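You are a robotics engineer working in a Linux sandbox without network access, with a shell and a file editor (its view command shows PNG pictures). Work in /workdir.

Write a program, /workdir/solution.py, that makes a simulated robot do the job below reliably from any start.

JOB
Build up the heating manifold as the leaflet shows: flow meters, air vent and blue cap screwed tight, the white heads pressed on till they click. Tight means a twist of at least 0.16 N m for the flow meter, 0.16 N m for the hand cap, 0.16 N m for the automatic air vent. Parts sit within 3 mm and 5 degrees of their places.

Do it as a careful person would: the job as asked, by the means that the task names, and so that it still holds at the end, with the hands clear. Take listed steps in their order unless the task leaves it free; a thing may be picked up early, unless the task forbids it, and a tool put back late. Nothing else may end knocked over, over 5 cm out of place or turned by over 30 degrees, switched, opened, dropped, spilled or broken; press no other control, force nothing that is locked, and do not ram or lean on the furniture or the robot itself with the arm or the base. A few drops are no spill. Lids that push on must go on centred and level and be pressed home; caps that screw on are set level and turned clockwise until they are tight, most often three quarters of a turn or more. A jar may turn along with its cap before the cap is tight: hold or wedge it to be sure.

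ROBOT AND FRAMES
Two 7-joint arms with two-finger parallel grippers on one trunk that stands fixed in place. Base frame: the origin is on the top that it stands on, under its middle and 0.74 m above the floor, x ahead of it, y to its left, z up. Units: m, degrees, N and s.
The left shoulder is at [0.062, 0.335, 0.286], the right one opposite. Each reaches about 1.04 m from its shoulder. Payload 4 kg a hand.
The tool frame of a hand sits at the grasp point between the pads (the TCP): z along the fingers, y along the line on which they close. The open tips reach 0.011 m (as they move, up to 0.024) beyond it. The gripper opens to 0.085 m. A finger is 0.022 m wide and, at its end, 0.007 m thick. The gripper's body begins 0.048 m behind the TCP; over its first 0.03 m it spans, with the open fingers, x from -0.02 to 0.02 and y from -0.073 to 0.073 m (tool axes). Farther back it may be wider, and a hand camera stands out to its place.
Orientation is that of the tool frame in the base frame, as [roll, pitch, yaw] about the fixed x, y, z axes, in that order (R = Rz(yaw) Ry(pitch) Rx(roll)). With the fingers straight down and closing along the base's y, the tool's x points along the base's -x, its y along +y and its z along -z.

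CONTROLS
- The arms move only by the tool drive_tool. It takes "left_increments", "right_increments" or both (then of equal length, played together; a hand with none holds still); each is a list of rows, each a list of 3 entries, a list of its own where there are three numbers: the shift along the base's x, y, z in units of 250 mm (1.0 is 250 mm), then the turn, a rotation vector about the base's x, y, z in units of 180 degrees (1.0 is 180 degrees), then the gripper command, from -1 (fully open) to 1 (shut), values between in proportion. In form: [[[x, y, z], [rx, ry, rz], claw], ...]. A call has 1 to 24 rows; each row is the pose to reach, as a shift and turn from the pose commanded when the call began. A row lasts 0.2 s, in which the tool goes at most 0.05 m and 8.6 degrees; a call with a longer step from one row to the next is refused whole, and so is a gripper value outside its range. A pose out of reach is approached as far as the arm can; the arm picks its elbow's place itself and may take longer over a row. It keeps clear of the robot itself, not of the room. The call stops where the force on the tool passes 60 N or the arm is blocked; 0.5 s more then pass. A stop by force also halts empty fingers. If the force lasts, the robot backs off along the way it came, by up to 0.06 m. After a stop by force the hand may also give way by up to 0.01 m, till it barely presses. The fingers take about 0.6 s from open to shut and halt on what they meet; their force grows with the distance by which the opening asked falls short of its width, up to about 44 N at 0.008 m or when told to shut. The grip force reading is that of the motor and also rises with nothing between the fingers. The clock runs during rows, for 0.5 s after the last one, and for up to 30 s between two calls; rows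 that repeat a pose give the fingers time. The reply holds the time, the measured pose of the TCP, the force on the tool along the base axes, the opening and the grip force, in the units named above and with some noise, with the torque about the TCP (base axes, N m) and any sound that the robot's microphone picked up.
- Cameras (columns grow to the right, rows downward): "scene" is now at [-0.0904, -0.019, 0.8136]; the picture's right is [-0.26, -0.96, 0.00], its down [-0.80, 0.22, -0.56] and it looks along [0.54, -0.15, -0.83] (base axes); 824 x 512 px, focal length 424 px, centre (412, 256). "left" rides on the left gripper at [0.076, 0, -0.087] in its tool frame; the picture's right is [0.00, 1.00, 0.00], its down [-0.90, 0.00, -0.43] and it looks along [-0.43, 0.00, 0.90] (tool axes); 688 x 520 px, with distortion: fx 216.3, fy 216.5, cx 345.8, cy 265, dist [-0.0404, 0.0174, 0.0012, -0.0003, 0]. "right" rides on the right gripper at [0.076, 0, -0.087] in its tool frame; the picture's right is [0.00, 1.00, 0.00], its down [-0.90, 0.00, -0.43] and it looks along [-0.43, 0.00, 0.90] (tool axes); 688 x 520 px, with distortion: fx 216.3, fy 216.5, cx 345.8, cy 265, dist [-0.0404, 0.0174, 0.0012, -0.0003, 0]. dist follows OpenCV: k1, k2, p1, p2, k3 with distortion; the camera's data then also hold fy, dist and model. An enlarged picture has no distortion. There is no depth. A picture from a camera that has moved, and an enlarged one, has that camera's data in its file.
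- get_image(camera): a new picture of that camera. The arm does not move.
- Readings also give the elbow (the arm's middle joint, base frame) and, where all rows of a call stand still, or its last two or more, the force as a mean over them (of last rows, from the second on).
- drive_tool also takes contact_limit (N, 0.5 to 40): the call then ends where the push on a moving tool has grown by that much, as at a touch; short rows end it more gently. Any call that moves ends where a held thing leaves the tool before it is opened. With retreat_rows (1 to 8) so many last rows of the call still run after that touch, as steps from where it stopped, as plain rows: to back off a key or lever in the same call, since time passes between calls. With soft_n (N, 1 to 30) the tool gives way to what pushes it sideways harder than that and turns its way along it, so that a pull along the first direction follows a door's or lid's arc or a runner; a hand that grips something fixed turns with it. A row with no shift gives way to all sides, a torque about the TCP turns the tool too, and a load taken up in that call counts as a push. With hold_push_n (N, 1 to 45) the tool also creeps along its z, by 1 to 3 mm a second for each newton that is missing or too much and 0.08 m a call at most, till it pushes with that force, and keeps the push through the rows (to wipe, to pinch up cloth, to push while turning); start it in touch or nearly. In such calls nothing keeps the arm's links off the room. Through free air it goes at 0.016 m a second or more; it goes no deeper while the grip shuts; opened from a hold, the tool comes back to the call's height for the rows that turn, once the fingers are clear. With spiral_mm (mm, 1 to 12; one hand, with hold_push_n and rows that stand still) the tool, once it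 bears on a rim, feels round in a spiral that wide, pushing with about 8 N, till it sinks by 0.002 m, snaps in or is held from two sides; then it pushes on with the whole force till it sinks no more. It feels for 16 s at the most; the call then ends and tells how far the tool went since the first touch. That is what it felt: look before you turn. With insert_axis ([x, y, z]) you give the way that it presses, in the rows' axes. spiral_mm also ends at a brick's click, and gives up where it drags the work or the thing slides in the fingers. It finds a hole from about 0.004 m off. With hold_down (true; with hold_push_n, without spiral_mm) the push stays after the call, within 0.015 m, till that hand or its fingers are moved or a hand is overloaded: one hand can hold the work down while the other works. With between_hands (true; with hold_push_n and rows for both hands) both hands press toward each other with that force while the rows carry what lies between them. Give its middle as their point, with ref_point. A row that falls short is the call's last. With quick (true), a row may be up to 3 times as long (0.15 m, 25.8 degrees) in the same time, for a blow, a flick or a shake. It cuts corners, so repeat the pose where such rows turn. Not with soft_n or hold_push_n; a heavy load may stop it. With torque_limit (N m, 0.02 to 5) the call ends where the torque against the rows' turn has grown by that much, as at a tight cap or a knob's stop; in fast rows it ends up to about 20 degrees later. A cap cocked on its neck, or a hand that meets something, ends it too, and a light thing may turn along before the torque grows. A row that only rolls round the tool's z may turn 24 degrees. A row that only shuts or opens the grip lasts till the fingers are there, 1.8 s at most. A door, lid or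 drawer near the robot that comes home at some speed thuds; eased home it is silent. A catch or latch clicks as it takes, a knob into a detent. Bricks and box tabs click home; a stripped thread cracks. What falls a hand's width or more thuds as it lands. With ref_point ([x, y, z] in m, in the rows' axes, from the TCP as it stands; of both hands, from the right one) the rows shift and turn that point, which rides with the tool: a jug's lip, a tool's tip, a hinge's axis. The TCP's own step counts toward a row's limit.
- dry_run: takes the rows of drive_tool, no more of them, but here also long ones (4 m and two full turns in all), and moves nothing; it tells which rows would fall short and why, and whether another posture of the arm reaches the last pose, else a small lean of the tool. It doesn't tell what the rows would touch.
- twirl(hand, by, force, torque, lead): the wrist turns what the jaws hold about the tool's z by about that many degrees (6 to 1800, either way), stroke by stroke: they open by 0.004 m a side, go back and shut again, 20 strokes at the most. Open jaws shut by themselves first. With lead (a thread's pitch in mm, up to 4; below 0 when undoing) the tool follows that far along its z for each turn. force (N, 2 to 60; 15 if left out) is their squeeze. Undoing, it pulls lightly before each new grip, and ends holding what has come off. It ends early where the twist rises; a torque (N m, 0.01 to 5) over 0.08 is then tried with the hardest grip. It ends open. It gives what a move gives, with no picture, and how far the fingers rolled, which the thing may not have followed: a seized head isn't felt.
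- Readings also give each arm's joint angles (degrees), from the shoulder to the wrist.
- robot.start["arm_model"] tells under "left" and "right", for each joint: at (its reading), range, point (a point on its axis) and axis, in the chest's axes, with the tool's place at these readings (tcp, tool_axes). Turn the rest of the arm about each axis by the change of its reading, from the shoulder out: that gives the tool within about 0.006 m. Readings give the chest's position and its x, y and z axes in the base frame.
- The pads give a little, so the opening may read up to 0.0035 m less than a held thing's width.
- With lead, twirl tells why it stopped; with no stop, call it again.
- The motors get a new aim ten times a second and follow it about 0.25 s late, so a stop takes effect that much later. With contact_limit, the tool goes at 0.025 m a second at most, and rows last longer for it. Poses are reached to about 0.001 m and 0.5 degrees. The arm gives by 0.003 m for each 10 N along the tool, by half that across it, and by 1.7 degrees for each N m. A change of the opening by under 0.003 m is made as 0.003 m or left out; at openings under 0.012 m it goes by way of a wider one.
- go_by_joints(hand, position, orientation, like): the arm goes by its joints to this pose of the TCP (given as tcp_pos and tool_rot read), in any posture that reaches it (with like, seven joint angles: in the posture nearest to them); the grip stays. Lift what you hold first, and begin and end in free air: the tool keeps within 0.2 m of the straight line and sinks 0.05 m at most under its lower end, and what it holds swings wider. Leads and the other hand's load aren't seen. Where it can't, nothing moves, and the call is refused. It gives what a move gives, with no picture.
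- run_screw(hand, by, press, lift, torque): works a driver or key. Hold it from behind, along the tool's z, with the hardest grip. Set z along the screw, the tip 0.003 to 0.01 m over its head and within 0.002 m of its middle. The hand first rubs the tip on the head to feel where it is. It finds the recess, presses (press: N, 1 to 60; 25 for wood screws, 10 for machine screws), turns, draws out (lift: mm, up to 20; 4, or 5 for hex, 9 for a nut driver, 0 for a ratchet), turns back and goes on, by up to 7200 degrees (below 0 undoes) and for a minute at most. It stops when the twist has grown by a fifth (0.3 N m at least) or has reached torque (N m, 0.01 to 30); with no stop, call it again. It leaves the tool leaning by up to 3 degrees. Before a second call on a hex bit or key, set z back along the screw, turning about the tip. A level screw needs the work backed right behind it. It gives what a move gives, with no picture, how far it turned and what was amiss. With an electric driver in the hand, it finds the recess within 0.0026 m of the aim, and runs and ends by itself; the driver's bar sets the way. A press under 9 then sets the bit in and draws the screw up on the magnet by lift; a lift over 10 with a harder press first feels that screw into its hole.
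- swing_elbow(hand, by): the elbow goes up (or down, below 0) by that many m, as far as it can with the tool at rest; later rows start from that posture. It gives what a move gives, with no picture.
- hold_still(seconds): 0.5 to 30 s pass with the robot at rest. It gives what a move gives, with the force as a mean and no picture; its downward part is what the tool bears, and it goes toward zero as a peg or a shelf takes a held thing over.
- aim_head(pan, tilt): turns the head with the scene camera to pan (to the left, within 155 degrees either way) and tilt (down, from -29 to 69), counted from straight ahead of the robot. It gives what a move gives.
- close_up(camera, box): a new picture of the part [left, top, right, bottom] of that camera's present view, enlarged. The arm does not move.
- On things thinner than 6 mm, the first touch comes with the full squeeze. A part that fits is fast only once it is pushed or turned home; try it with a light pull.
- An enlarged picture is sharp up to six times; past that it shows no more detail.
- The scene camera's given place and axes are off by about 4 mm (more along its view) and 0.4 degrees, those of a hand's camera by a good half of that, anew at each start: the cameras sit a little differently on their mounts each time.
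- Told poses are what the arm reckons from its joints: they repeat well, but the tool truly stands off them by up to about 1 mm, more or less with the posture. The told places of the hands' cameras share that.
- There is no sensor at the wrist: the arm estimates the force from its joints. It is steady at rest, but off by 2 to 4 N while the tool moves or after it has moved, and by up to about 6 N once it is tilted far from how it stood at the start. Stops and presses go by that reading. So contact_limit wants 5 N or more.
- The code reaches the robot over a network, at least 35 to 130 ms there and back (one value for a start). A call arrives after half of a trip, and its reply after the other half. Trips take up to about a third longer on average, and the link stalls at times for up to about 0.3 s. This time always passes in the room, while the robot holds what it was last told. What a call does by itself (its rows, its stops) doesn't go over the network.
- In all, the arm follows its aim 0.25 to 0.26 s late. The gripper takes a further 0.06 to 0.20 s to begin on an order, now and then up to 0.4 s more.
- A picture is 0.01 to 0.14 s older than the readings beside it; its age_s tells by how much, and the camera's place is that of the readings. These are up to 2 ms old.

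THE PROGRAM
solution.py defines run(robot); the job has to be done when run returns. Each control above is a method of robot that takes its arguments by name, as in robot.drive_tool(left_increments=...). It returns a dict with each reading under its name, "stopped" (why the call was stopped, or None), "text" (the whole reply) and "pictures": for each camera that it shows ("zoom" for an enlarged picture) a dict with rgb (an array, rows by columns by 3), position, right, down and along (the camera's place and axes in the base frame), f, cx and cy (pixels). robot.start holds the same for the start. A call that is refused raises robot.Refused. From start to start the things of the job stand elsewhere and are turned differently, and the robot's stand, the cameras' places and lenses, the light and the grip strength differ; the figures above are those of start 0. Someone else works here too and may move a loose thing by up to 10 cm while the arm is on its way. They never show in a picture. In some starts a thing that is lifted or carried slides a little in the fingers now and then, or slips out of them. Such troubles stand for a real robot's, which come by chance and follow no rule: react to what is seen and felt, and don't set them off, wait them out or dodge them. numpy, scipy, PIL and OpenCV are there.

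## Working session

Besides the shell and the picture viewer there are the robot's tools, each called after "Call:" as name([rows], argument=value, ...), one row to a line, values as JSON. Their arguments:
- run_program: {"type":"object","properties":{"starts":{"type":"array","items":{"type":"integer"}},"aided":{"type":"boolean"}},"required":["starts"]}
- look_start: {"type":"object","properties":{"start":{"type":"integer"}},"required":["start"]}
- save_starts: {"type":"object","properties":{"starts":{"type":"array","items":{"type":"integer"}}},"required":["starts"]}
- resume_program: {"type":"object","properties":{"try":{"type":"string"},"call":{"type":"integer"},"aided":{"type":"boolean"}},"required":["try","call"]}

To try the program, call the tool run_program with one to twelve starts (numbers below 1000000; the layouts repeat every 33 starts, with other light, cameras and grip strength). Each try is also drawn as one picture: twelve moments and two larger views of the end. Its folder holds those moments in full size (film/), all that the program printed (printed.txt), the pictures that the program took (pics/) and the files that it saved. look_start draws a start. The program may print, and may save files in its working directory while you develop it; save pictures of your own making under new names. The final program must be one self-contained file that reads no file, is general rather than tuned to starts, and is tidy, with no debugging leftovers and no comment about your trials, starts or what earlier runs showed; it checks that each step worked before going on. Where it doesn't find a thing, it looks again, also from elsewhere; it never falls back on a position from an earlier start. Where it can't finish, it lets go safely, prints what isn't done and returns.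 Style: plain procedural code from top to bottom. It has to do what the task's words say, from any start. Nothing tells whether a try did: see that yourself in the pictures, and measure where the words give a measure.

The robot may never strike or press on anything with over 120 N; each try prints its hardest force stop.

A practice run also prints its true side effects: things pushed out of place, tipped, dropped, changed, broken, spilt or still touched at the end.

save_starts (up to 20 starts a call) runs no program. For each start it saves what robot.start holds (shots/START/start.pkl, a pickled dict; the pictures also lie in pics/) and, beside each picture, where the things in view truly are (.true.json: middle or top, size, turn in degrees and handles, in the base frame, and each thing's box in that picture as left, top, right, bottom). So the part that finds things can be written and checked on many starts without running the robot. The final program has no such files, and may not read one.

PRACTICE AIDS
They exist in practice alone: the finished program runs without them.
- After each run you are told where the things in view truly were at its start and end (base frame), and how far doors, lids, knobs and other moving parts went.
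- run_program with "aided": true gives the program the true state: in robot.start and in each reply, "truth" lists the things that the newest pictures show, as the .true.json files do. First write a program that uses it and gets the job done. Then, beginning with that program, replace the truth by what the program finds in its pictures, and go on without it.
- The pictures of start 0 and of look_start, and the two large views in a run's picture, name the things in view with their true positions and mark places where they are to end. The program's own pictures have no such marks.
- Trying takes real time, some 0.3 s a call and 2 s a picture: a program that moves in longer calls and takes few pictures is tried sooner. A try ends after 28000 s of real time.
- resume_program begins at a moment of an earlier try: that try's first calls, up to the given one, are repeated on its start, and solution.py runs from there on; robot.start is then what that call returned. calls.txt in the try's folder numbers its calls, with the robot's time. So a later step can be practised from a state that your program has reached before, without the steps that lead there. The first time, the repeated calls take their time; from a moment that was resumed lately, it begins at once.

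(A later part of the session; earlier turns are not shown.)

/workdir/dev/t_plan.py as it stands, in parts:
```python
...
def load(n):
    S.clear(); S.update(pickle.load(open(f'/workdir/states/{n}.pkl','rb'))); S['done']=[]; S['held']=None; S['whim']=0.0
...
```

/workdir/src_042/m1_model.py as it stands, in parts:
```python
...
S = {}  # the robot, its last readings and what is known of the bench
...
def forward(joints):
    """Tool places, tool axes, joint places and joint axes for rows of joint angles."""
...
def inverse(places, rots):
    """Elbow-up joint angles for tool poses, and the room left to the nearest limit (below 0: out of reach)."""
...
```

```bash
cd /workdir; cat > dev/t_body.py <<'E'
exec(open('dev/rp.py').read())
d=pickle.load(open('runs/043_start21/body.pkl','rb')); S['arm']=d['arm']
np.set_printoptions(precision=0)
rows=[]
for lean,way,z,y,h,places,rot,text in d['out']:
    m=re.search(r"\(row (\d+): ([^;]*);(?: short by ([\d.]+))?",text)
    k=int(m.group(1))-1 if m else None
    why=m.group(2) if m else ''
    p=places[k if m else -1]
    if m and 'body' in why:
        p=p+X*float(m.group(3) or 0)
        j,room=inverse(p,rot); pl=forward(j)[2][0]
        print(lean,way,z,y,h,'row',k,'tcp',p*1e3,'j',j[0],'room',room,'elbow',pl[3]*1e3,'j6',pl[5]*1e3,'j7',pl[6]*1e3)
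    rows.append(why[:22])
import collections; print(collections.Counter(rows))
E
python3 dev/t_body.py
```

```text
0 0 0.04 0.0 0 row 23 tcp [66.  0. 40.] j [ 89.  32.   0. 128.   0.  20. -89.] room [15.] elbow [  70. -110.  644.] j6 [ 66.  -0. 349.] j7 [ 66.  -0. 182.]
0 0 0.04 0.0 180 row 13 tcp [251.   0.  40.] j [ 60.  35.   0. 119.   0.  27. 120.] room [22.] elbow [ 186. -125.  631.] j6 [251.  -0. 349.] j7 [251.  -0. 182.]
0 0 0.12 -0.1 180 row 17 tcp [ 178. -100.  120.] j [ 63.  13.   0. 135.   0.  32. 117.] room [10.] elbow [ 107. -251.  696.] j6 [ 178. -100.  429.] j7 [ 178. -100.  262.]
0 0 0.12 0.0 180 row 11 tcp [278.   0. 120.] j [ 56.  26.   0. 112.   0.  42. 124.] room [33.] elbow [ 167. -179.  663.] j6 [278.  -0. 429.] j7 [278.  -0. 262.]
0 0 0.25 -0.2 180 row 19 tcp [ 135. -200.  250.] j [ 60. -19.   0. 132.   0.  67. 120.] room [13.] elbow [  -6. -453.  683.] j6 [ 135. -200.  559.] j7 [ 135. -200.  392.]
0 0 0.25 -0.1 180 row 14 tcp [ 230. -100.  250.] j [ 53.   1.   0. 117.   0.  62. 127.] room [28.] elbow [  69. -327.  706.] j6 [ 230. -100.  559.] j7 [ 230. -100.  392.]
0 0 0.25 0.0 180 row 11 tcp [274.   0. 250.] j [ 57.  15.   0. 100.   0.  65. 123.] room [45.] elbow [ 124. -242.  692.] j6 [274.  -0. 559.] j7 [274.  -0. 392.]
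50 150 0.04 -0.2 0 row 17 tcp [ 170. -200.   40.] j [ 111.   52.    0.  140.   47.   41. -161.] room [5.] elbow [-52. -20. 547.] j6 [-35. -81. 239.] j7 [  76. -146.  131.]
50 150 0.04 -0.1 0 row 13 tcp [ 242. -100.   40.] j [  94.   51.    0.  125.   53.   53. -145.] room [20.] elbow [ 45.  -5. 552.] j6 [ 37.  19. 239.] j7 [148. -46. 131.]
50 150 0.04 -0.1 180 row 14 tcp [ 233. -100.   40.] j [ 95.  51.   0. 125.  52.  53.  35.] room [20.] elbow [ 36.  -5. 552.] j6 [ 28.  19. 239.] j7 [139. -46. 131.]
50 150 0.04 0.0 0 row 18 tcp [153.   0.  40.] j [ 104.   55.    0.  103.   37.   67. -133.] room [42.] elbow [-17.   4. 530.] j6 [-52. 119. 239.] j7 [ 59.  54. 131.]
50 150 0.04 0.0 180 row 16 tcp [195.   0.  40.] j [ 99.  54.   0. 105.  41.  65.  48.] room [40.] elbow [ 13.   8. 532.] j6 [-10. 119. 239.] j7 [101.  54. 131.]
50 150 0.12 -0.1 0 row 14 tcp [ 223. -100.  120.] j [  97.   38.    0.  125.   44.   62. -134.] room [20.] elbow [ 35. -74. 619.] j6 [ 18.  19. 319.] j7 [129. -46. 211.]
50 150 0.12 -0.1 180 row 14 tcp [ 220. -100.  120.] j [ 97.  38.   0. 125.  44.  62.  46.] room [20.] elbow [ 33. -74. 619.] j6 [ 15.  19. 319.] j7 [126. -46. 211.]
50 150 0.12 0.0 0 row 21 tcp [107.   0. 120.] j [ 109.   46.    0.  101.   31.   78. -128.] room [39.] elbow [-34. -45. 580.] j6 [-98. 119. 319.] j7 [ 13.  54. 211.]
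50 150 0.12 0.0 180 row 16 tcp [189.   0. 120.] j [100.  44.   0. 105.  38.  73.  55.] room [40.] elbow [ 17. -41. 588.] j6 [-16. 119. 319.] j7 [ 95.  54. 211.]
50 150 0.25 -0.2 180 row 10 tcp [ 306. -200.  250.] j [ 80.   9.   0. 135.  50.  69.  67.] room [10.] elbow [  76. -267.  702.] j6 [101. -81. 449.] j7 [ 212. -146.  341.]
50 150 0.25 -0.1 0 row 16 tcp [ 189. -100.  250.] j [ 102.   20.    0.  117.   35.   83. -120.] room [28.] elbow [  35. -188.  681.] j6 [-16.  19. 449.] j7 [ 95. -46. 341.]
50 150 0.25 -0.1 180 row 5 tcp [ 387. -100.  250.] j [ 71.  21.   0. 115.  54.  68.  77.] room [30.] elbow [ 116. -187.  678.] j6 [182.  19. 449.] j7 [293. -46. 341.]
50 150 0.25 0.0 0 row 23 tcp [ 74.   0. 250.] j [ 113.   34.    0.   92.   28.   96. -121.] room [21.] elbow [ -26. -112.  635.] j6 [-131.  119.  449.] j7 [-20.  54. 341.]
50 150 0.25 0.0 180 row 4 tcp [413.   0. 250.] j [72. 32.  0. 96. 51. 74. 84.] room [43.] elbow [ 136. -119.  642.] j6 [208. 118. 449.] j7 [319.  54. 341.]
50 180 0.04 -0.1 0 row 18 tcp [ 153. -100.   40.] j [122.  51.   0. 139.  67.  45. 167.] room [6.] elbow [-109.  -48.  548.] j6 [ -84. -100.  239.] j7 [  44. -100.  131.]
50 180 0.04 0.0 0 row 12 tcp [259.   0.  40.] j [  96.   51.    0.  128.   82.   50. -178.] room [-3.] elbow [ 29.  -7. 553.] j6 [ 22.   0. 239.] j7 [150.  -0. 131.]
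50 180 0.12 -0.1 0 row 21 tcp [ 107. -100.  120.] j [ 129.   35.    0.  135.   45.   57. -171.] room [4.] elbow [ -90. -138.  629.] j6 [-130. -100.  319.] j7 [  -2. -100.  211.]
50 180 0.12 0.0 0 row 13 tcp [241.   0. 120.] j [  99.   37.    0.  128.   69.   54. -161.] room [14.] elbow [ 24. -80. 622.] j6 [  4.   0. 319.] j7 [132.  -0. 211.]
50 180 0.12 0.0 180 row 13 tcp [238.   0. 120.] j [100.  37.   0. 128.  68.  54.  19.] room [17.] elbow [ 22. -80. 622.] j6 [  1.   0. 319.] j7 [129.  -0. 211.]
50 180 0.25 0.0 0 row 15 tcp [216.   0. 250.] j [ 104.   18.    0.  120.   53.   69. -136.] room [25.] elbow [  34. -200.  685.] j6 [-21.   0. 449.] j7 [107.  -0. 341.]
50 180 0.25 0.0 180 row 15 tcp [218.   0. 250.] j [103.  18.   0. 120.  53.  69.  44.] room [25.] elbow [  35. -200.  685.] j6 [-19.   0. 449.] j7 [109.  -0. 341.]
50 120 0.04 -0.2 0 row 18 tcp [ 161. -200.   40.] j [  93.   51.    0.  127.   26.   52. -119.] room [18.] elbow [ 50.  -5. 553.] j6 [ 43.   5. 239.] j7 [ 107. -106.  131.]
50 120 0.04 -0.2 180 row 2 tcp [ 437. -200.   40.] j [ 52.  53.   0. 111.  57.  58.  78.] room [34.] elbow [269. -69. 541.] j6 [319.   5. 239.] j7 [ 383. -106.  131.]
50 120 0.04 -0.1 0 row 20 tcp [ 120. -100.   40.] j [  97.   53.    0.  108.   18.   68. -112.] room [37.] elbow [ 21.   6. 537.] j6 [  2. 105. 239.] j7 [ 66.  -6. 131.]
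50 120 0.04 -0.1 180 row 1 tcp [ 476. -100.   40.] j [56. 59.  0. 89. 48. 69. 91.] room [48.] elbow [268. -37. 505.] j6 [358. 105. 239.] j7 [422.  -6. 131.]
50 120 0.04 0.0 0 row 23 tcp [73.  0. 40.] j [ 101.   60.    0.   85.   15.   84. -109.] room [33.] elbow [ -4.  29. 496.] j6 [-45. 205. 239.] j7 [ 19.  94. 131.]
50 120 0.04 0.0 180 row 1 tcp [506.   0.  40.] j [ 58.  68.   0.  63.  43.  82. 102.] room [35.] elbow [269.  -1. 445.] j6 [388. 205. 239.] j7 [452.  94. 131.]
50 120 0.12 -0.2 0 row 19 tcp [ 137. -200.  120.] j [  97.   37.    0.  127.   19.   65. -113.] room [18.] elbow [ 35. -78. 622.] j6 [ 19.   5. 319.] j7 [  83. -106.  211.]
50 120 0.12 -0.2 180 row 4 tcp [ 405. -200.  120.] j [ 56.  41.   0. 115.  50.  64.  85.] room [30.] elbow [ 219. -106.  605.] j6 [287.   5. 319.] j7 [ 351. -106.  211.]
50 120 0.12 -0.1 0 row 22 tcp [  87. -100.  120.] j [ 102.   43.    0.  107.   14.   79. -111.] room [38.] elbow [  7. -46. 592.] j6 [-31. 105. 319.] j7 [ 33.  -6. 211.]
50 120 0.12 -0.1 180 row 4 tcp [ 414. -100.  120.] j [61. 47.  0. 96. 43. 74. 92.] room [43.] elbow [212. -62. 572.] j6 [296. 105. 319.] j7 [360.  -6. 211.]
50 120 0.25 -0.2 0 row 21 tcp [ 105. -200.  250.] j [ 102.   19.    0.  120.   14.   90. -108.] room [25.] elbow [  37. -197.  684.] j6 [-13.   5. 449.] j7 [  51. -106.  341.]
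50 120 0.25 -0.2 180 row 10 tcp [ 297. -200.  250.] j [ 70.  20.   0. 118.  36.  82.  91.] room [27.] elbow [ 113. -197.  681.] j6 [179.   5. 449.] j7 [ 243. -106.  341.]
50 120 0.25 -0.1 180 row 8 tcp [ 333. -100.  250.] j [70. 31.  0. 98. 36. 89. 96.] room [28.] elbow [ 138. -128.  646.] j6 [215. 105. 449.] j7 [279.  -6. 341.]
50 120 0.25 0.0 180 row 7 tcp [351.   0. 250.] j [ 72.  43.   0.  75.  35.  99. 102.] room [18.] elbow [153. -61. 596.] j6 [233. 205. 449.] j7 [297.  94. 341.]
30 150 0.04 -0.1 0 row 19 tcp [ 143. -100.   40.] j [  99.   38.    0.  132.   40.   37. -137.] room [13.] elbow [ 24. -74. 618.] j6 [  9. -23. 308.] j7 [ 81. -65. 163.]
30 150 0.04 -0.1 180 row 6 tcp [ 378. -100.   40.] j [ 59.  40.   0. 124.  65.  34.  61.] room [21.] elbow [ 203. -103.  609.] j6 [244. -23. 308.] j7 [316. -65. 163.]
30 150 0.04 0.0 0 row 20 tcp [125.   0.  40.] j [  99.   43.    0.  113.   31.   49. -125.] room [32.] elbow [ 19. -48. 595.] j6 [ -9.  77. 308.] j7 [ 63.  35. 163.]
30 150 0.12 -0.2 180 row 9 tcp [ 324. -200.  120.] j [ 58.  19.   0. 141.  61.  35.  67.] room [4.] elbow [ 138. -217.  684.] j6 [ 190. -123.  388.] j7 [ 262. -165.  243.]
30 150 0.12 -0.1 0 row 20 tcp [ 125. -100.  120.] j [ 102.   24.    0.  129.   28.   52. -125.] room [16.] elbow [  28. -159.  669.] j6 [ -9. -23. 388.] j7 [ 63. -65. 243.]
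30 150 0.12 -0.1 180 row 4 tcp [ 405. -100.  120.] j [ 55.  29.   0. 119.  49.  41.  84.] room [26.] elbow [ 181. -165.  654.] j6 [271. -23. 388.] j7 [343. -65. 243.]
30 150 0.12 0.0 0 row 22 tcp [ 91.   0. 120.] j [ 104.   33.    0.  110.   24.   61. -120.] room [35.] elbow [  10. -106.  638.] j6 [-43.  77. 388.] j7 [ 29.  35. 243.]
30 150 0.12 0.0 180 row 3 tcp [423.   0. 120.] j [ 61.  37.   0. 100.  40.  51.  91.] room [45.] elbow [ 190. -110.  620.] j6 [289.  77. 388.] j7 [361.  35. 243.]
30 150 0.25 -0.2 180 row 12 tcp [ 269. -200.  250.] j [ 70.  -4.   0. 131.  33.  63.  92.] room [14.] elbow [  54. -362.  705.] j6 [ 135. -123.  518.] j7 [ 207. -165.  373.]
30 150 0.25 -0.1 0 row 22 tcp [  90. -100.  250.] j [ 108.    9.    0.  116.   20.   79. -117.] room [29.] elbow [  43. -263.  701.] j6 [-44. -23. 518.] j7 [ 28. -65. 373.]
30 150 0.25 -0.1 180 row 4 tcp [ 411. -100.  250.] j [ 55.  16.   0. 108.  35.  59. 106.] room [37.] elbow [ 130. -241.  691.] j6 [277. -23. 518.] j7 [349. -65. 373.]
30 150 0.25 0.0 0 row 23 tcp [ 58.   0. 250.] j [ 108.   22.    0.   98.   20.   84. -115.] room [33.] elbow [  16. -179.  676.] j6 [-76.  77. 518.] j7 [ -4.  35. 373.]
30 150 0.25 0.0 180 row 4 tcp [405.   0. 250.] j [ 62.  25.   0.  92.  33.  67. 103.] room [50.] elbow [ 149. -172.  666.] j6 [271.  77. 518.] j7 [343.  35. 373.]
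60 90 0.04 -0.2 180 row 7 tcp [ 349. -200.   40.] j [ 54.  62.   0.  96.  31.  79. 103.] room [38.] elbow [283. -34. 485.] j6 [349.  68. 195.] j7 [349. -77. 111.]
60 90 0.04 -0.1 0 row 22 tcp [  87. -100.   40.] j [ 87.  62.   0.  94.   3.  84. -89.] room [33.] elbow [ 87.  41. 482.] j6 [ 87. 168. 195.] j7 [ 87.  23. 111.]
60 90 0.04 0.0 0 row 18 tcp [149.   0.  40.] j [ 81.  70.   0.  68.   8. 101. -84.] room [16.] elbow [124.  60. 430.] j6 [149. 268. 195.] j7 [149. 123. 111.]
60 90 0.12 -0.2 180 row 9 tcp [ 324. -200.  120.] j [ 56.  51.   0. 100.  29.  85. 106.] room [32.] elbow [246. -61. 551.] j6 [324.  68. 275.] j7 [324. -77. 191.]
60 90 0.12 -0.1 0 row 23 tcp [  57. -100.  120.] j [ 90.  52.   0.  96.  -0.  92. -90.] room [25.] elbow [ 64.   3. 543.] j6 [ 57. 168. 275.] j7 [ 57.  23. 191.]
60 90 0.12 -0.1 180 row 9 tcp [ 322. -100.  120.] j [ 62.  58.   0.  81.  24.  97. 108.] room [20.] elbow [231. -18. 511.] j6 [322. 168. 275.] j7 [322.  23. 191.]
60 90 0.25 -0.2 180 row 12 tcp [ 260. -200.  250.] j [ 63.  34.   0. 104.  23.  99. 108.] room [18.] elbow [ 170. -125.  636.] j6 [260.  68. 405.] j7 [260. -77. 321.]
60 90 0.25 -0.1 180 row 11 tcp [ 289. -100.  250.] j [ 65.  44.   0.  82.  23. 110. 111.] room [7.] elbow [188. -67. 588.] j6 [289. 168. 405.] j7 [289.  23. 321.]
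40 210 0.12 0.0 0 row 21 tcp [ 98.   0. 120.] j [120.  27.   0. 139.  73.  42. 172.] room [3.] elbow [ -30. -164.  662.] j6 [-74. -99. 357.] j7 [ 19. -46. 229.]
40 210 0.25 0.0 0 row 23 tcp [ 65.   0. 250.] j [ 126.    8.    0.  126.   47.   61. -154.] room [19.] elbow [  32. -281.  703.] j6 [-107.  -99.  487.] j7 [-14. -46. 359.]
Counter({'the arm would meet the': 65, 'joint 4 at its end (1 ': 21, '': 20, 'joint 6, 7 at its end ': 7, 'joint 4, 5 at its end ': 5, 'joint 4, 7 at its end ': 2, 'joint 6 at its end (1 ': 2, 'joint 4, 6, 7 at its e': 2, 'joint 7 at its end (1 ': 1, 'joint 4, 6 at its end ': 1})
```

```bash
cd /workdir; cat src/m4_see.py src/m5_parts.py
```

```text
# ---------------------------------------------------------------- pictures

CAMERA_PLACE = np.array([0.0755, 0, -0.0864])  # in the tool frame, as told
CAMERA_AXES = np.array([[0, 1, 0], [-0.9026, 0, -0.4305], [-0.4305, 0, 0.9026]]).T


def camera_over(target, height, heading, aside=0.0):
    """The upright tool pose that has the camera at that height over the target, or beyond it by aside."""
    rot = downward(heading)
    return np.asarray(target) + height * Z + rot @ (aside * X - CAMERA_PLACE), rot


def snap(box):
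    """An enlarged picture of that box of the hand camera's view."""
    picture = S["robot"].close_up(camera="right", box=[int(v) for v in box])["pictures"]["zoom"]
    axes = np.array([picture["right"], picture["down"], picture["along"]]).T
    return settle_camera(dict(rgb=picture["rgb"], told_place=np.array(picture["position"]), told_axes=axes, f=picture["f"],
                              centre=np.array([picture["cx"], picture["cy"]]), tool=tool_pose(), opening=opening()))


def snap_points(points, margin=0.0):
    """An enlarged picture that holds those points and a margin around them."""
    place, rot = tool_pose()
    lens = S["lens"]
    seen = ((np.atleast_2d(points) - place) @ rot - CAMERA_PLACE) @ CAMERA_AXES
    depth = np.maximum(seen[:, 2:], 0.03)
    pixels = lens["f"] * seen[:, :2] / depth + [lens["cx"], lens["cy"]]
    pad = lens["f"] * margin / depth + 4
    low, high = (pixels - pad).min(0), (pixels + pad).max(0)
    width = np.clip(max(high[0] - low[0], (high[1] - low[1]) / 0.75), 116, 688) // 4 * 4
    size = np.array([width, width * 0.75])
    corner = np.clip((low + high - size) / 2, 0, np.array([688, 520]) - size).astype(int)
    return snap([*corner, *(corner + size)])


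def settle_camera(picture):
    """Adds the camera's true place and axes. The mount holds its shift in mm and its turn in degrees."""
    axes, shift, swing = picture["told_axes"], S["mount"][:3], S["mount"][3:]
    picture["place"] = picture["told_place"] + axes @ shift * MM
    picture["axes"] = axes @ Rotation.from_rotvec(swing, degrees=True).as_matrix()
    return picture


def project(picture, points):
    seen = (points - picture["place"]) @ picture["axes"]
    return picture["f"] * seen[..., :2] / np.maximum(seen[..., 2:], 0.01) + picture["centre"]


def unproject(picture, pixels, height):
    """The points at that height which lie behind those pixels."""
    rays = np.concatenate([(pixels - picture["centre"]) / picture["f"], np.ones(np.shape(pixels)[:-1] + (1,))], -1)
    rays = rays @ picture["axes"].T
    return picture["place"] + rays * (height - picture["place"][2]) / np.minimum(rays[..., 2:], -1e-3)


def sample(image, pixels):
    return map_coordinates(image, [pixels[..., 1], pixels[..., 0]], order=1, mode="nearest")


# ---------------------------------------------------------------- colours

# Lightness, redness and yellowness (differences of log RGB) relative to the bench's wood, and their spreads.
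SHADES = [
    (WOOD, (0.0, 0.0, 0.0), (0.2, 0.025, 0.025)),
    (WOOD, (-0.45, 0.05, 0.01), (0.28, 0.06, 0.04)),
    (WHITE, (0.22, -0.13, -0.11), (0.22, 0.035, 0.03)),
    (GREY, (-0.25, -0.10, -0.09), (0.2, 0.04, 0.035)),
    (BLACK, (-0.92, -0.07, -0.1), (0.25, 0.05, 0.05)),
    (BRASS, (-0.4, 0.11, 0.48), (0.35, 0.09, 0.11)),
    (BRASS, (0.1, 0.0, 0.25), (0.35, 0.06, 0.09)),
    (RED, (-0.65, 0.75, -0.03), (0.3, 0.2, 0.06)),
    (BLUE, (-0.5, -0.5, -0.62), (0.35, 0.13, 0.13)),
]
# How well a colour that is seen (columns) agrees with the one that is expected (rows).
# The last column weighs how much lighter the pixel is than its surroundings.
AGREEMENT = np.array([
    [0, 0, 0, 0, 0, 0, 0, 0],
    [-0.6, 1, 0.8, -0.3, -0.6, -0.3, -1, 0.8],
    [-0.5, 0.8, 1, 0.3, -0.6, -0.6, -1, -1.5],
    [-0.6, -1, 0.2, 0.6, -0.8, -0.8, -0.8, -2],
    [-0.7, 0, -0.2, -0.2, 1, -0.6, -1, 0],
    [-0.6, -0.3, -0.3, -0.3, -0.6, 1, -1, 0],
    [-0.8, -0.6, -0.4, -0.2, -1, -1, 1, 0],
    [0.3, 0.6, 0.8, 0.8, -0.6, -0.6, 0.8, -2.5],
], np.float32)


def shades_of(picture):
    red, green, blue = cv2.split(np.log(cv2.GaussianBlur(picture["rgb"].astype(np.float32), (0, 0), 0.8) + 10))
    return cv2.merge([(red + green + blue) / 3, red - green, green - blue])


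def learn_wood(picture, mask):
    """Takes the usual shade of the marked pixels for that of the bench's wood."""
    S["wood"] = np.median(shades_of(picture)[mask], 0)


def read_colours(picture, wood=None):
    """Adds to the picture how likely each colour is at each pixel. wood marks pixels that are mostly bare wood."""
    shades = shades_of(picture)
    samples = np.zeros((0, 3)) if wood is None else shades[wood][::7]
    samples = samples[np.abs(samples - S["wood"])[:, 1:].max(1) < 0.06]
    shades -= np.median(samples, 0) if len(samples) > 300 else S["wood"]
    chances = np.zeros((HOLLOW,) + shades.shape[:2], np.float32)
    for colour, mean, spread in SHADES:
        square = sum(((shades[..., i] - mean[i]) / spread[i]) ** 2 for i in range(3))
        chances[colour] += 1 / (float(np.prod(spread)) * (1 + square / 7) ** 5)
    picture["chances"], picture["shades"] = chances / chances.sum(0), shades
    return picture


def sharp_edges(shades, scale):
    """Edges that are sharper than a shadow's, as complex numbers: strength up to 1, twice the normal's angle."""
    def slopes(blur):
        smooth = cv2.GaussianBlur(shades * np.float32([1, 2.5, 2.5]), (0, 0), blur)
        gx, gy = cv2.Sobel(smooth, -1, 1, 0) / 8, cv2.Sobel(smooth, -1, 0, 1) / 8
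        return np.sum((gx + 1j * gy) ** 2, -1), np.sqrt(np.sum(gx ** 2 + gy ** 2, -1))

    blur = max(0.5, 0.25 * scale)
    (direction, fine), (_, coarse) = slopes(blur), slopes(3 * blur + 1)
    step = np.maximum(fine - coarse, 0) * (2.5 * blur + 2)
    return direction / (np.abs(direction) + 1e-9) * step / (step + 0.08)


# ---------------------------------------------------------------- drawing what is expected

CIRCLE = np.array([(np.cos(t), np.sin(t)) for t in np.radians(np.arange(0, 360, 15))])


def outline(pixels):
    return cv2.convexHull(np.round(np.clip(pixels, -30000, 30000) * 16).astype(np.int32))


def fill(canvas, pixels, value):
    cv2.fillConvexPoly(canvas, outline(pixels), value, shift=4)


def fill_hull(canvas, picture, points, value):
    points = points[(points - picture["place"]) @ picture["axes"][:, 2] > 0.02]
    if len(points):
        fill(canvas, project(picture, points), value)


def draw_part(canvas, picture, part):
    """Paints the colours that a part should show in that picture."""
    stack = KINDS[part["kind"]]["stack"]
    sizes = np.array(stack)[:, :3] * MM
    circle = CIRCLE @ across_axis(part["axis"])
    centres = part["base"] + sizes[:, :2, None, None] * part["axis"]
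    pixels = project(picture, centres + sizes[:, 2, None, None, None] * circle)
    eye = (picture["place"] - part["base"]) @ part["axis"]
    below = [i for i in range(len(stack)) if sizes[i, 1] <= eye]
    above = [i for i in range(len(stack)) if sizes[i, 0] >= eye]
    level = [i for i in range(len(stack)) if sizes[i, 0] < eye < sizes[i, 1]]
    for i in below + above[::-1] + level:
        fill(canvas, pixels[i].reshape(-1, 2), stack[i][3])
    if "hole" in KINDS[part["kind"]]:
        ends = project(picture, centres[0] + KINDS[part["kind"]]["hole"] * MM * circle).astype(np.float32)
        area, through = cv2.intersectConvexConvex(cv2.convexHull(ends[0]), cv2.convexHull(ends[1]))
        if area > 1:
            fill(canvas, through, WOOD)


def box_points(frame, box, margin=0):
    x0, x1, y0, y1, z0, z1 = np.array(box) + margin * np.array([-1, 1, -1, 1, 0, 1])
    return to_base(frame, np.array(grid(np.linspace(x0, x1, 7), np.linspace(y0, y1, 7), [z0, z1], 0))[:, :3] * MM)


def hand_mask(picture):
    """Marks the pixels that the fingers hide."""
    canvas = np.zeros(picture["rgb"].shape[:2], np.uint8)
    spheres, (place, rot) = hand_spheres(picture["opening"]), picture["tool"]
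    for side in (1, -1):
        own = spheres[(spheres[:, 1] * side >= 0) & (spheres[:, 3] < 0.01)]
        for piece in (own[own[:, 2] > -0.035], own[own[:, 3] > 0]):
            points = piece[:, None, :3] + (piece[:, None, 3:] + 0.0015) * np.array([X, -X, Y, -Y, Z, -Z])
            fill_hull(canvas, picture, place + points.reshape(-1, 3) @ rot.T, 1)
    return canvas > 0


def bench_mask(picture):
    """Marks the pixels that show the open bench, where loose parts can be told from the rest."""
    canvas = np.zeros(picture["rgb"].shape[:2], np.uint8)
    fill_hull(canvas, picture, box_points("bench", (-BENCH_LENGTH / MM, 0, 0, 480, 0, 0), -2), 1)
    near, far, foot, top = LEAFLET
    leaflet = np.array([(x, *edge) for x in (near, far) for edge in np.linspace(foot, top, 7)]) * MM
    hole = np.reshape(BENCH_BOXES[1], (3, 2)).mean(1)[:2]
    shapes = [box_points("bench", box, 2) for box in BENCH_BOXES[2:] + [(*np.repeat(hole, 2) + [-5, 5, -5, 5], 16, 16)]]
    shapes += [box_points("manifold", box, 3) for box in MANIFOLD_BOXES[1:]] + [to_base("bench", leaflet)]
    collar = 0.016 * CIRCLE @ [X, Y]
    shapes += [np.vstack([port(bar, n) + collar, port(bar, n) + collar - 0.022 * Z]) for bar in BAR_Y for n in (1, 2, 3, 4)]
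    for part in fitted_parts() + valves() + ([in_base(S["held"], *picture["tool"])] if S["held"] else []):
        shapes.append(middle(part) + 1.15 * (part_points(part) - middle(part)))
    for points in shapes:
        fill_hull(canvas, picture, points, 0)
    return (canvas > 0) & ~hand_mask(picture)


def cut_out(picture, shown, centre, radius):
    """The piece of a picture around a point, ready for scoring; None if hardly anything is shown there."""
    depth = (centre - picture["place"]) @ picture["axes"][:, 2]
    if depth < 0.04:
        return None
    scale = float(picture["f"] / depth * MM)
    aside = np.linalg.norm(centre - picture["place"]) / depth
    pixel, half = project(picture, centre), radius / MM * scale * aside
    (left, top), (right, bottom) = np.clip([pixel - half, pixel + half], 0, shown.shape[::-1]).astype(int)
    shown = shown[top:bottom, left:right]
    if shown.sum() < 60 * scale ** 2:
        return None
    shades = picture["shades"][top:bottom, left:right]
    lighter = np.clip(shades[..., 0] - cv2.GaussianBlur(shades[..., 0], (0, 0), 4 * scale), -0.3, 0.3)
    seen = np.concatenate([picture["chances"][:, top:bottom, left:right], lighter[None]]) * shown
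    return dict(place=picture["place"], axes=picture["axes"], f=picture["f"], centre=picture["centre"] - (left, top),
                shown=shown, inner=cv2.erode(np.uint8(shown), np.ones((3, 3)), borderValue=0) > 0, scale=scale,
                rewards=np.tensordot(AGREEMENT, seen, 1) / scale ** 2, edges=sharp_edges(shades, scale),
                index=np.arange(shown.size).reshape(shown.shape))


def drawn(view, parts):
    canvas = np.zeros(view["shown"].shape, np.uint8)
    for part in parts:
        draw_part(canvas, view, part)
    return canvas


def evidence(view, parts):
    """In mm2, the area that agrees with those parts less that which does not, and all the area of them that is shown.
    In mm, the length of their outline that lies on sharp edges, and all the length that is shown."""
    canvas = drawn(view, parts)
    sharp = length = 0.0
    for contour in cv2.findContours(canvas, cv2.RETR_LIST, cv2.CHAIN_APPROX_NONE)[0]:
        x, y = contour[:, 0].T
        around = np.arange(len(x))
        tangent = (x + 1j * y).take(around + 3, mode="wrap") - (x + 1j * y).take(around - 3, mode="wrap")
        counted = view["inner"][y, x]
        sharp -= np.sum((view["edges"][y, x] * np.exp(-2j * np.angle(tangent))).real[counted])
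        length += counted.sum()
    agreeing = view["rewards"].take(canvas * np.intp(canvas.size) + view["index"]).sum()
    area = np.count_nonzero(canvas * view["shown"]) / view["scale"] ** 2
    return np.array([agreeing, area, sharp / view["scale"], length / view["scale"]])


def score(views, *parts):
    return sum(evidence(view, parts) @ (1, 0, 6, -2) for view in views)


def agreement(views, parts):
    """How well the colours agree with those parts, and how sharp their outline is: 1 at best."""
    agreeing, area, sharp, length = sum(evidence(view, parts) for view in views)
    return agreeing / max(area, 1), sharp / max(length, 1)


def shown_share(view, part):
    """The share of a part that the view shows."""
    canvas = np.zeros(view["shown"].shape, np.uint8)
    pixels = project(view, part_points(part))
    fill(canvas, pixels, 1)
    return np.count_nonzero(canvas * view["shown"]) / (cv2.contourArea(outline(pixels)) / 256)


def climb(rate, start, steps, finest=0.125):
    """Hill climbing along each entry in turn, with shrinking steps. Returns the best entries and their rate."""
    best, top, size = np.array(start, float), rate(np.array(start, float)), 1.0
    while size >= finest:
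        before = top
        for step in np.diag(steps)[np.array(steps) != 0] * size:
            for tried in (best + step, best - step):
                value = rate(tried)
                if value > top:
                    best, top = tried, value
                    break
        size /= 2 if top == before else 1
    return best, top


# ---------------------------------------------------------------- finding the loose parts

BLOB_KINDS = {(BLACK,): ["seat bush"], (BRASS,): ["flow meter", "air vent", "valve insert"], (RED,): ["lock ring"],
              (BLUE,): ["hand cap"], (WHITE, GREY): ["actuator head", "thermometer"]}


def blobs(picture, colours, shown, height, least):
    """The middles, at that height, of the patches of those colours that cover at least so many mm2."""
    mask = ((picture["chances"][list(colours)].sum(0) > 0.4) & shown).astype(np.uint8)
    if BLACK in colours:  # unlike a shadow, a black part is darker than what lies around it
        size = int(0.026 * picture["f"] / (picture["place"][2] - height))
        mask &= cv2.morphologyEx(picture["shades"][..., 0], cv2.MORPH_BLACKHAT, np.ones((size, size), np.uint8)) > 0.3
    _, _, stats, middles = cv2.connectedComponentsWithStats(cv2.morphologyEx(mask, cv2.MORPH_OPEN, np.ones((2, 2))))
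    points = unproject(picture, middles[1:], height)
    scale = picture["f"] / ((points - picture["place"]) @ picture["axes"][:, 2]) * MM
    return points[stats[1:, cv2.CC_STAT_AREA] > least * scale ** 2]


def guesses_at(picture, seed, kinds):
    """For each of the kinds and each way of resting, the part that fits the picture best near the seed."""
    view = cut_out(picture, picture["bench"], seed, 0.062)
    if view is None:
        return []
    shrink = min(1.0, 0.9 / view["scale"])
    reach = int(24 * view["scale"] * shrink)
    rewards = [cv2.resize(r, None, fx=shrink, fy=shrink, interpolation=cv2.INTER_AREA) / shrink ** 2 for r in view["rewards"]]
    small = dict(view, f=view["f"] * shrink, centre=(view["centre"] + 0.5) * shrink - 0.5, shown=rewards[0])
    rewards = [np.pad(r, reach) for r in rewards]
    guesses = []
    for kind in kinds:
        for tilt in KINDS[kind]["rests"]:
            found = []
            for heading in np.arange(0, 360, 15.0) if tilt % 180 else [0.0]:
                part = resting(kind, seed, tilt, heading, floor_height(seed))
                canvas = drawn(small, [part])
                table = sum((cv2.matchTemplate(rewards[c], np.float32(canvas == c), cv2.TM_CCORR) for c in np.unique(canvas)[1:]),
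                            np.zeros((2 * reach + 1,) * 2, np.float32))
                covers_seed = np.zeros(table.shape, np.uint8)
                fill(covers_seed, reach + project(small, seed) - project(small, part_points(part)), 1)
                _, value, _, peak = cv2.minMaxLoc(table, covers_seed)
                place = unproject(small, project(small, middle(part)) + peak - reach, middle(part)[2])
                area = np.count_nonzero(canvas) / (view["scale"] * shrink) ** 2
                found.append(dict(kind=kind, tilt=tilt, pose=np.r_[place[:2], heading], score=value, is_filled=value > 0.5 * area))
            guesses.append(max(found, key=lambda g: g["score"]))
            opposite = [g for g in found if abs((g["pose"][2] - guesses[-1]["pose"][2]) % 360 - 180) < 20]
            guesses += [max(opposite, key=lambda g: g["score"])] if opposite else []
    best = max(guesses, key=lambda g: (g["is_filled"], g["score"]))["score"]
    return [g for g in guesses if g["score"] > max(0.75 * best, 40)]


def fit_guess(pictures, guess):
    """The part of that guess, fitted to the pictures, with its score and how well it matches them; or None."""
    kind, tilt, floor = guess["kind"], guess["tilt"], floor_height(guess["pose"])

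    def posed(pose):
        return resting(kind, pose, tilt, pose[2], floor)

    views = [cut_out(picture, picture["bench"], middle(posed(guess["pose"])), 0.042) for picture in pictures]
    views = [view for view in views if view is not None]
    if not any(shown_share(view, posed(guess["pose"])) > 0.55 for view in views):
        return None
    pose, value = climb(lambda pose: score(views, posed(pose)), guess["pose"], [0.0016, 0.0016, 6 if tilt % 180 else 0], 0.06)
    colours, sharp = agreement(views, [posed(pose)])
    likely = 1.05 if guess.get("known") else 1.0 if tilt in KINDS[kind]["rests"][:2] else 0.93
    return dict(posed(pose), score=value * likely, match=(colours + sharp) / 2) if colours > 0.3 and sharp > 0.33 else None


def overlap(a, b):
    """Whether two parts would have to reach well into each other."""
    if np.linalg.norm(middle(a) - middle(b)) > 0.06:
        return False
    for one, other in ((a, b), (b, a)):
        core = middle(one) + 0.7 * (np.vstack([part_points(one), middle(one)]) - middle(one))
        if any(cylinder_distance(core, other["base"], other["axis"], low * MM, high * MM, radius * MM).min() < 0
               for low, high, radius, _ in KINDS[other["kind"]]["stack"]):
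            return True
    return False


def is_shown(picture, part):
    """Whether the part lies wholly within the picture, and little of it is hidden."""
    view, pixels = cut_out(picture, picture["bench"], middle(part), 0.042), project(picture, part_points(part))
    return view is not None and shown_share(view, part) > 0.7 and (0 < pixels).all() and (pixels < picture["bench"].shape[::-1]).all()


def as_guess(part):
    tilt = min(KINDS[part["kind"]]["rests"], key=lambda rest: abs(rest - angle_between(part["axis"], Z)))
    return dict(kind=part["kind"], tilt=tilt, pose=np.r_[middle(part)[:2], np.degrees(np.arctan2(*part["axis"][1::-1]))], known=True)


def new_guesses(pictures):
    guesses, distinct = [], []
    for picture in pictures:
        for colours, kinds in BLOB_KINDS.items():
            for seed in blobs(picture, colours, picture["bench"], 0.015, 250 if WHITE in colours else 60):
                guesses += guesses_at(picture, seed, kinds)
    for g in sorted(guesses, key=lambda g: -g["score"]):
        if not any((g["kind"], g["tilt"]) == (d["kind"], d["tilt"]) and np.linalg.norm(g["pose"][:2] - d["pose"][:2]) < 0.006
                   and abs((g["pose"][2] - d["pose"][2] + 180) % 360 - 180) < 35 for d in distinct):
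            distinct.append(g)
    return distinct


def renew_parts(pictures):
    """Finds the loose parts in the pictures; they replace those that were known where the pictures show the bench."""
    for picture in pictures:
        picture["bench"] = bench_mask(picture)
        read_colours(picture, picture["bench"])
    parts = [part for part in S["loose"] if not any(is_shown(picture, part) for picture in pictures)]
    guesses = new_guesses(pictures) + [as_guess(part) for part in S["loose"] if not any(part is kept for kept in parts)]
    for part in sorted(filter(None, (fit_guess(pictures, guess) for guess in guesses)), key=lambda p: -p["score"]):
        if not any(overlap(part, other) for other in parts):
            parts.append(part)
    wanted, S["loose"] = [kind for kind, _, _ in STEPS[len(S["done"]):]], []
    for part in sorted(parts, key=lambda p: -p.get("match", 1)):  # a poor match beyond the leaflet's number is a shadow
        if part.get("match", 1) > 0.55 or wanted.count(part["kind"]) > sum(p["kind"] == part["kind"] for p in S["loose"]):
            S["loose"].append(part)
```

```bash
cd /workdir; cat src/m6_find.py; grep -B12 -A12 -m1 "FAILED" runs/042_start19/log.txt | cut -c1-250
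```

```text
# ---------------------------------------------------------------- the manifold, the camera's mount and the bench

BORES = [(bar, number) for bar in BAR_Y for number in (1, 2, 3)]
BORE_RADIUS, BORE_EDGE_DEPTH = 0.00865, 0.002


def bore_edge(picture, centre):
    """Pixels on the edge of the dark bore that is expected near that point, or None."""
    red = cv2.GaussianBlur(picture["rgb"][..., 0].astype(np.float32), (0, 0), 1.0)
    t = np.radians(np.arange(0, 360, 10))[:, None]
    outward = np.cos(t) * X + np.sin(t) * Y
    shifts = np.array([(x, y, 0) for x in range(-9, 10) for y in range(-9, 10)]) * MM
    inner, outer = (sample(red, project(picture, centre + shifts[:, None] + r * outward)) for r in (0.0068, 0.0105))
    centre = centre + shifts[np.argmax(np.mean(np.log(outer + 10) - np.log(inner + 10), 1))]
    radii = np.arange(6.5, 10.6, 0.05) * MM
    pixels = project(picture, centre + radii[:, None] * outward[:, None])
    if pixels.min() < 1 or (pixels > np.array(red.shape[::-1]) - 2).any():
        return None
    profile = sample(red, pixels)
    if np.median(profile[:, -1]) < 1.8 * np.median(profile[:, 0]):
        return None
    return pixels[np.arange(len(t)), np.gradient(profile, axis=1).argmax(1)]


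def fit_mount(pictures):
    """Fits the camera's mount and the manifold's pose to the bores in the pictures. Returns the misfit."""
    origin, yaw = S["manifold"]
    edges = [(picture, bore, bore_edge(picture, port(*bore) - BORE_EDGE_DEPTH * Z)) for picture in pictures for bore in BORES]
    edges = [edge for edge in edges if edge[2] is not None]
    if len(edges) < 15:
        return np.inf

    def misfit(x):
        S["mount"], S["manifold"] = x[:6], (origin + [x[6] * MM, x[7] * MM, 0], yaw + x[8])
        for picture in pictures:
            settle_camera(picture)
        errors = []
        for picture, bore, pixels in edges:
            centre = port(*bore) - BORE_EDGE_DEPTH * Z
            errors.append((np.linalg.norm(unproject(picture, pixels, centre[2]) - centre, axis=1) - BORE_RADIUS) / MM - x[9])
        return np.concatenate(errors + [x[3:6] * 0.8] * 4)  # the mount is turned by a fraction of a degree at most

    fit = least_squares(misfit, np.r_[S["mount"], 0, 0, 0, 0], loss="soft_l1", f_scale=0.15)
    return np.median(np.abs(misfit(fit.x))) * MM


def port_parts(bar, number):
    """A port and what has been fitted on it, from the bottom up."""
    own = make_part("small port" if (bar, number) == ("blue", 4) else "port", port(bar, number))
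    return [own] + [part for part in fitted_parts() if np.linalg.norm((part["base"] - own["base"])[:2]) < 0.01]


def handle(bar):
    return make_part(bar + " handle", to_base("manifold", [-0.099, BAR_Y[bar], PORT_TOP[bar] - 0.008]), to_base("manifold", Y) - S["manifold"][0])


def manifold_groups():
    return [[handle(bar)] for bar in BAR_Y] + [port_parts(bar, number) for bar in BAR_Y for number in (1, 2, 3, 4)]


def free_of_hand(picture):
    """Marks the pixels that neither the fingers nor the part in them hide."""
    canvas = np.uint8(hand_mask(picture))
    if S["held"]:
        part = in_base(S["held"], *picture["tool"])
        fill_hull(canvas, picture, middle(part) + 1.3 * (part_points(part) - middle(part)), 1)
    return canvas == 0


def fit_manifold(picture, steps, finest):
    """Shifts and turns the manifold till its handles and ports fit the picture. Returns their median agreement."""
    shown, (origin, yaw) = free_of_hand(picture), S["manifold"]
    views = [cut_out(picture, shown, middle(group[-1]), 0.04) for group in manifold_groups()]

    def rate(change):
        S["manifold"] = (origin + [change[0], change[1], 0], yaw + change[2])
        return sum(score([view], *group) for view, group in zip(views, manifold_groups()) if view)

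    rate(climb(rate, np.zeros(3), steps, finest)[0])
    shares = [np.mean(agreement([view], group)) for view, group in zip(views, manifold_groups())
              if view and shown_share(view, group[-1]) > 0.5]
    return np.median(shares) if len(shares) > 2 else 0.0


def find_manifold(picture):
    """Tries each pair of a red and a blue patch as the valve handles. True if the manifold was found."""
    shown = free_of_hand(picture)
    read_colours(picture, shown)
    known, best = S["manifold"], (0.35, None)
    for red in blobs(picture, (RED,), shown, PORT_TOP["red"] - 0.005, 200):
        for blue in blobs(picture, (BLUE,), shown, PORT_TOP["blue"] - 0.005, 200):
            x, y, _ = red - blue
            if abs(np.hypot(x, y) - (BAR_Y["red"] - BAR_Y["blue"])) < 0.012:
                yaw = np.degrees(np.arctan2(-x, y))
                S["manifold"] = ((red + blue) / 2 * [1, 1, 0] + turn(Z, yaw) @ X * 0.099, yaw)
                best = max(best, (fit_manifold(picture, [0.003, 0.003, 1.5], 0.2), S["manifold"]), key=lambda b: b[0])
    S["manifold"] = best[1] or known
    return best[1] is not None


def centre_on_port(picture, bar, number, maybe=None):
    """Shifts the manifold till that port, with what is on it, fits a picture from straight above. True if it does.

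    maybe is a kind of part that may stand on it as well.
    """
    origin, yaw = S["manifold"]
    view = cut_out(picture, free_of_hand(picture), port(bar, number), 0.034)

    def shifted(change, extra):
        S["manifold"] = (origin + [change[0], change[1], 0], yaw)
        return port_parts(bar, number) + [make_part(kind, port(bar, number) + max(SEAT[kind], -3) * MM * Z) for kind in extra]

    fits = [(*climb(lambda change: score([view], *shifted(change, extra)), np.zeros(2), [0.0016, 0.0016], 0.06), extra)
            for extra in ([], [maybe])[:1 + bool(maybe)]]
    change, _, extra = max(fits, key=lambda fit: fit[1])
    return agreement([view], shifted(change, extra))[1] > 0.35


# Straight edges in the bench's frame, in mm.
BENCH_EDGES = [
    ((-643, 0, 0), (-643, 450, 0)), ((0, 0, 0), (0, 450, 0)),  # front and back
    ((-643, 0, 0), (0, 0, 0)), ((-536, 361, 75), (-118, 361, 75)),  # right side, foot of the leaflet
    ((-97.5, 119, 18), (-97.5, 169, 18)), ((-47.5, 119, 18), (-47.5, 169, 18)),  # the block
    ((-97.5, 119, 18), (-47.5, 119, 18)), ((-97.5, 169, 18), (-47.5, 169, 18)),
]


def edge_support(picture, edges, origins, yaw):
    """For each origin of the bench, how many points of those edges lie on sharp edges of the picture."""
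    total = np.zeros(len(origins))
    for ends in edges:
        points = np.linspace(*ends, 12 + int(np.linalg.norm(np.subtract(*ends)) / 15)) * MM
        pixels = project(picture, origins[:, None] + points @ turn(Z, yaw).T)
        tangent = np.gradient(pixels @ [1, 1j], axis=1)
        total -= np.sum((sample(picture["edges"], pixels) * np.exp(-2j * np.angle(tangent))).real, 1)
    return total


def fit_bench(pictures):
    """Shifts and turns the bench till its edges fit the pictures. Returns their support."""
    origin, yaw = S["bench"]
    for picture in pictures:
        read_edges(picture)
    change, support = climb(lambda c: sum(edge_support(p, BENCH_EDGES, origin + [[c[0], c[1], 0]], yaw + c[2])[0] for p in pictures),
                            np.zeros(3), [0.003, 0.003, 0.4], 0.1)
    S["bench"] = (origin + [change[0], change[1], 0], yaw + change[2])
    return support


def read_edges(picture):
    edges = sharp_edges(shades_of(picture), 1.0) * ~hand_mask(picture)
    picture["edges"] = np.pad(gaussian_filter(edges, 0.8)[1:-1, 1:-1], 1)


def find_bench(picture):
    """Looks for the bench's edges around the manifold. True if they were found."""
    read_edges(picture)
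    found = []
    for yaw in S["manifold"][1] + np.arange(-20, 20, 0.5):
        x, y = turn(Z, yaw)[:, :2].T
        origins = S["manifold"][0] - 0.26 * y + np.arange(0.18, 0.48, 0.0015)[:, None] * x
        origins = origins[edge_support(picture, BENCH_EDGES[:2], origins, yaw).argmax()] + np.arange(-0.04, 0.15, 0.0015)[:, None] * y
        support = edge_support(picture, BENCH_EDGES, origins, yaw)
        found.append((support.max(), origins[support.argmax()], yaw))
    S["bench"] = max(found, key=lambda f: f[0])[1:]
    return fit_bench([picture]) > 50
 585.5 set meter@[-383.   90.] t0
 589.4 look meter@[-383.   90.] t0 -> meter@[-383.   91.] t0 m0.87 truth-est [-0.2 -1.9  0. ] tilt 0/0 pic 44
 589.4 grip then None w 30 cost 0.2 margin 12.6 gap 7 lean 0 call 213
 593.5    #216 drive contact=12 [ 467.3 -295.9   25.4] F [2.4, -1.8, 2.1] w 0.044  
 599.1 picked True w 0.0295
 601.9 over port True in hand truth-est [ 0.2 -0.2 -0.4] tilt 1/0 pic 46
 601.9    #221 drive contact=7 [576.2 -77.8 130.2] F [2.8, -0.1, -0.2] w 0.0295 touch 
 604.6    #222 drive hold_pu=10 [577.3 -76.5 130.1] F [-1.0, -0.1, 10.4] w 0.0295  
 605.7    #223 drive hold_pu=10 [576.8 -76.8 129.3] F [-0.7, -1.5, 9.3] w 0.0295  
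 613.9 fast True F [5.5, 1.6, -8.3] base-port [ 0.5  0.9 -3. ]
 615.5    #230 drive contact=12 [576.4 -78.3 140.5] F [0.7, -0.9, 1.1] w 0.0391  
 616.4    #231 twirl by=1800 force=15 torque=0.35 lead=1.5 [577.6 -75.1 146.2] F [2.8, -1.6, 0.4] w 0.0155 the grip shut on nothing ['fingers rolled: 30.0', 'strokes: 1']
 634.6 FAILED the flow meter came off call 231 pic 46
 643.0 manifold again (array([ 0.5, -0.1,  0. ]), np.float64(1.4447868161816946))
 644.5 port red 3 origin [ 519.9 -115.9    0. ] truth-est [ 0.1 -1.3  0. ]
 647.3    #245 drive contact=7 [576.7 -74.2 180.8] F [0.7, -2.0, 0.7] w 0.0 touch 
 649.9    #246 drive contact=7 [576.7 -74.2 180.7] F [0.8, -2.1, 1.2] w 0.0 touch 
 652.1 felt ('flow meter', 'red', 3) [3.8 3.8]
 653.4    #249 drive contact=12 [576.7 -74.5 133.9] F [1.7, -2.2, -0.1] w 0.04  
 656.8    #250 twirl by=1800 force=15 torque=0.35 lead=1.5 [576.7 -74.5 130.9] F [2.4, -3.0, -0.6] w 0.0443 the twist at the wrist rose to the torque asked for ['fingers rolled: 901.0', 'strokes: 7']
 727.4    #251 twirl by=1800 force=15 torque=0.35 lead=1.5 [576.5 -74.  131. ] F [1.1, -3.0, -1.5] w 0.0443 the twist at the wrist rose to the torque asked for ['fingers rolled: 1.0', 'strokes: 2']
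 742.6    #255 drive contact=7 [576.6 -74.4 177. ] F [2.6, -1.0, 0.7] w 0.0 touch 
 746.8 felt ('flow meter', 'red', 3) [0.1 0.1]
 746.8 == ('lock ring', 'red', 1) call 256
 748.3 port red 1 origin [ 520.5 -115.3    0. ] truth-est [-0.5 -1.9  0. ]
```

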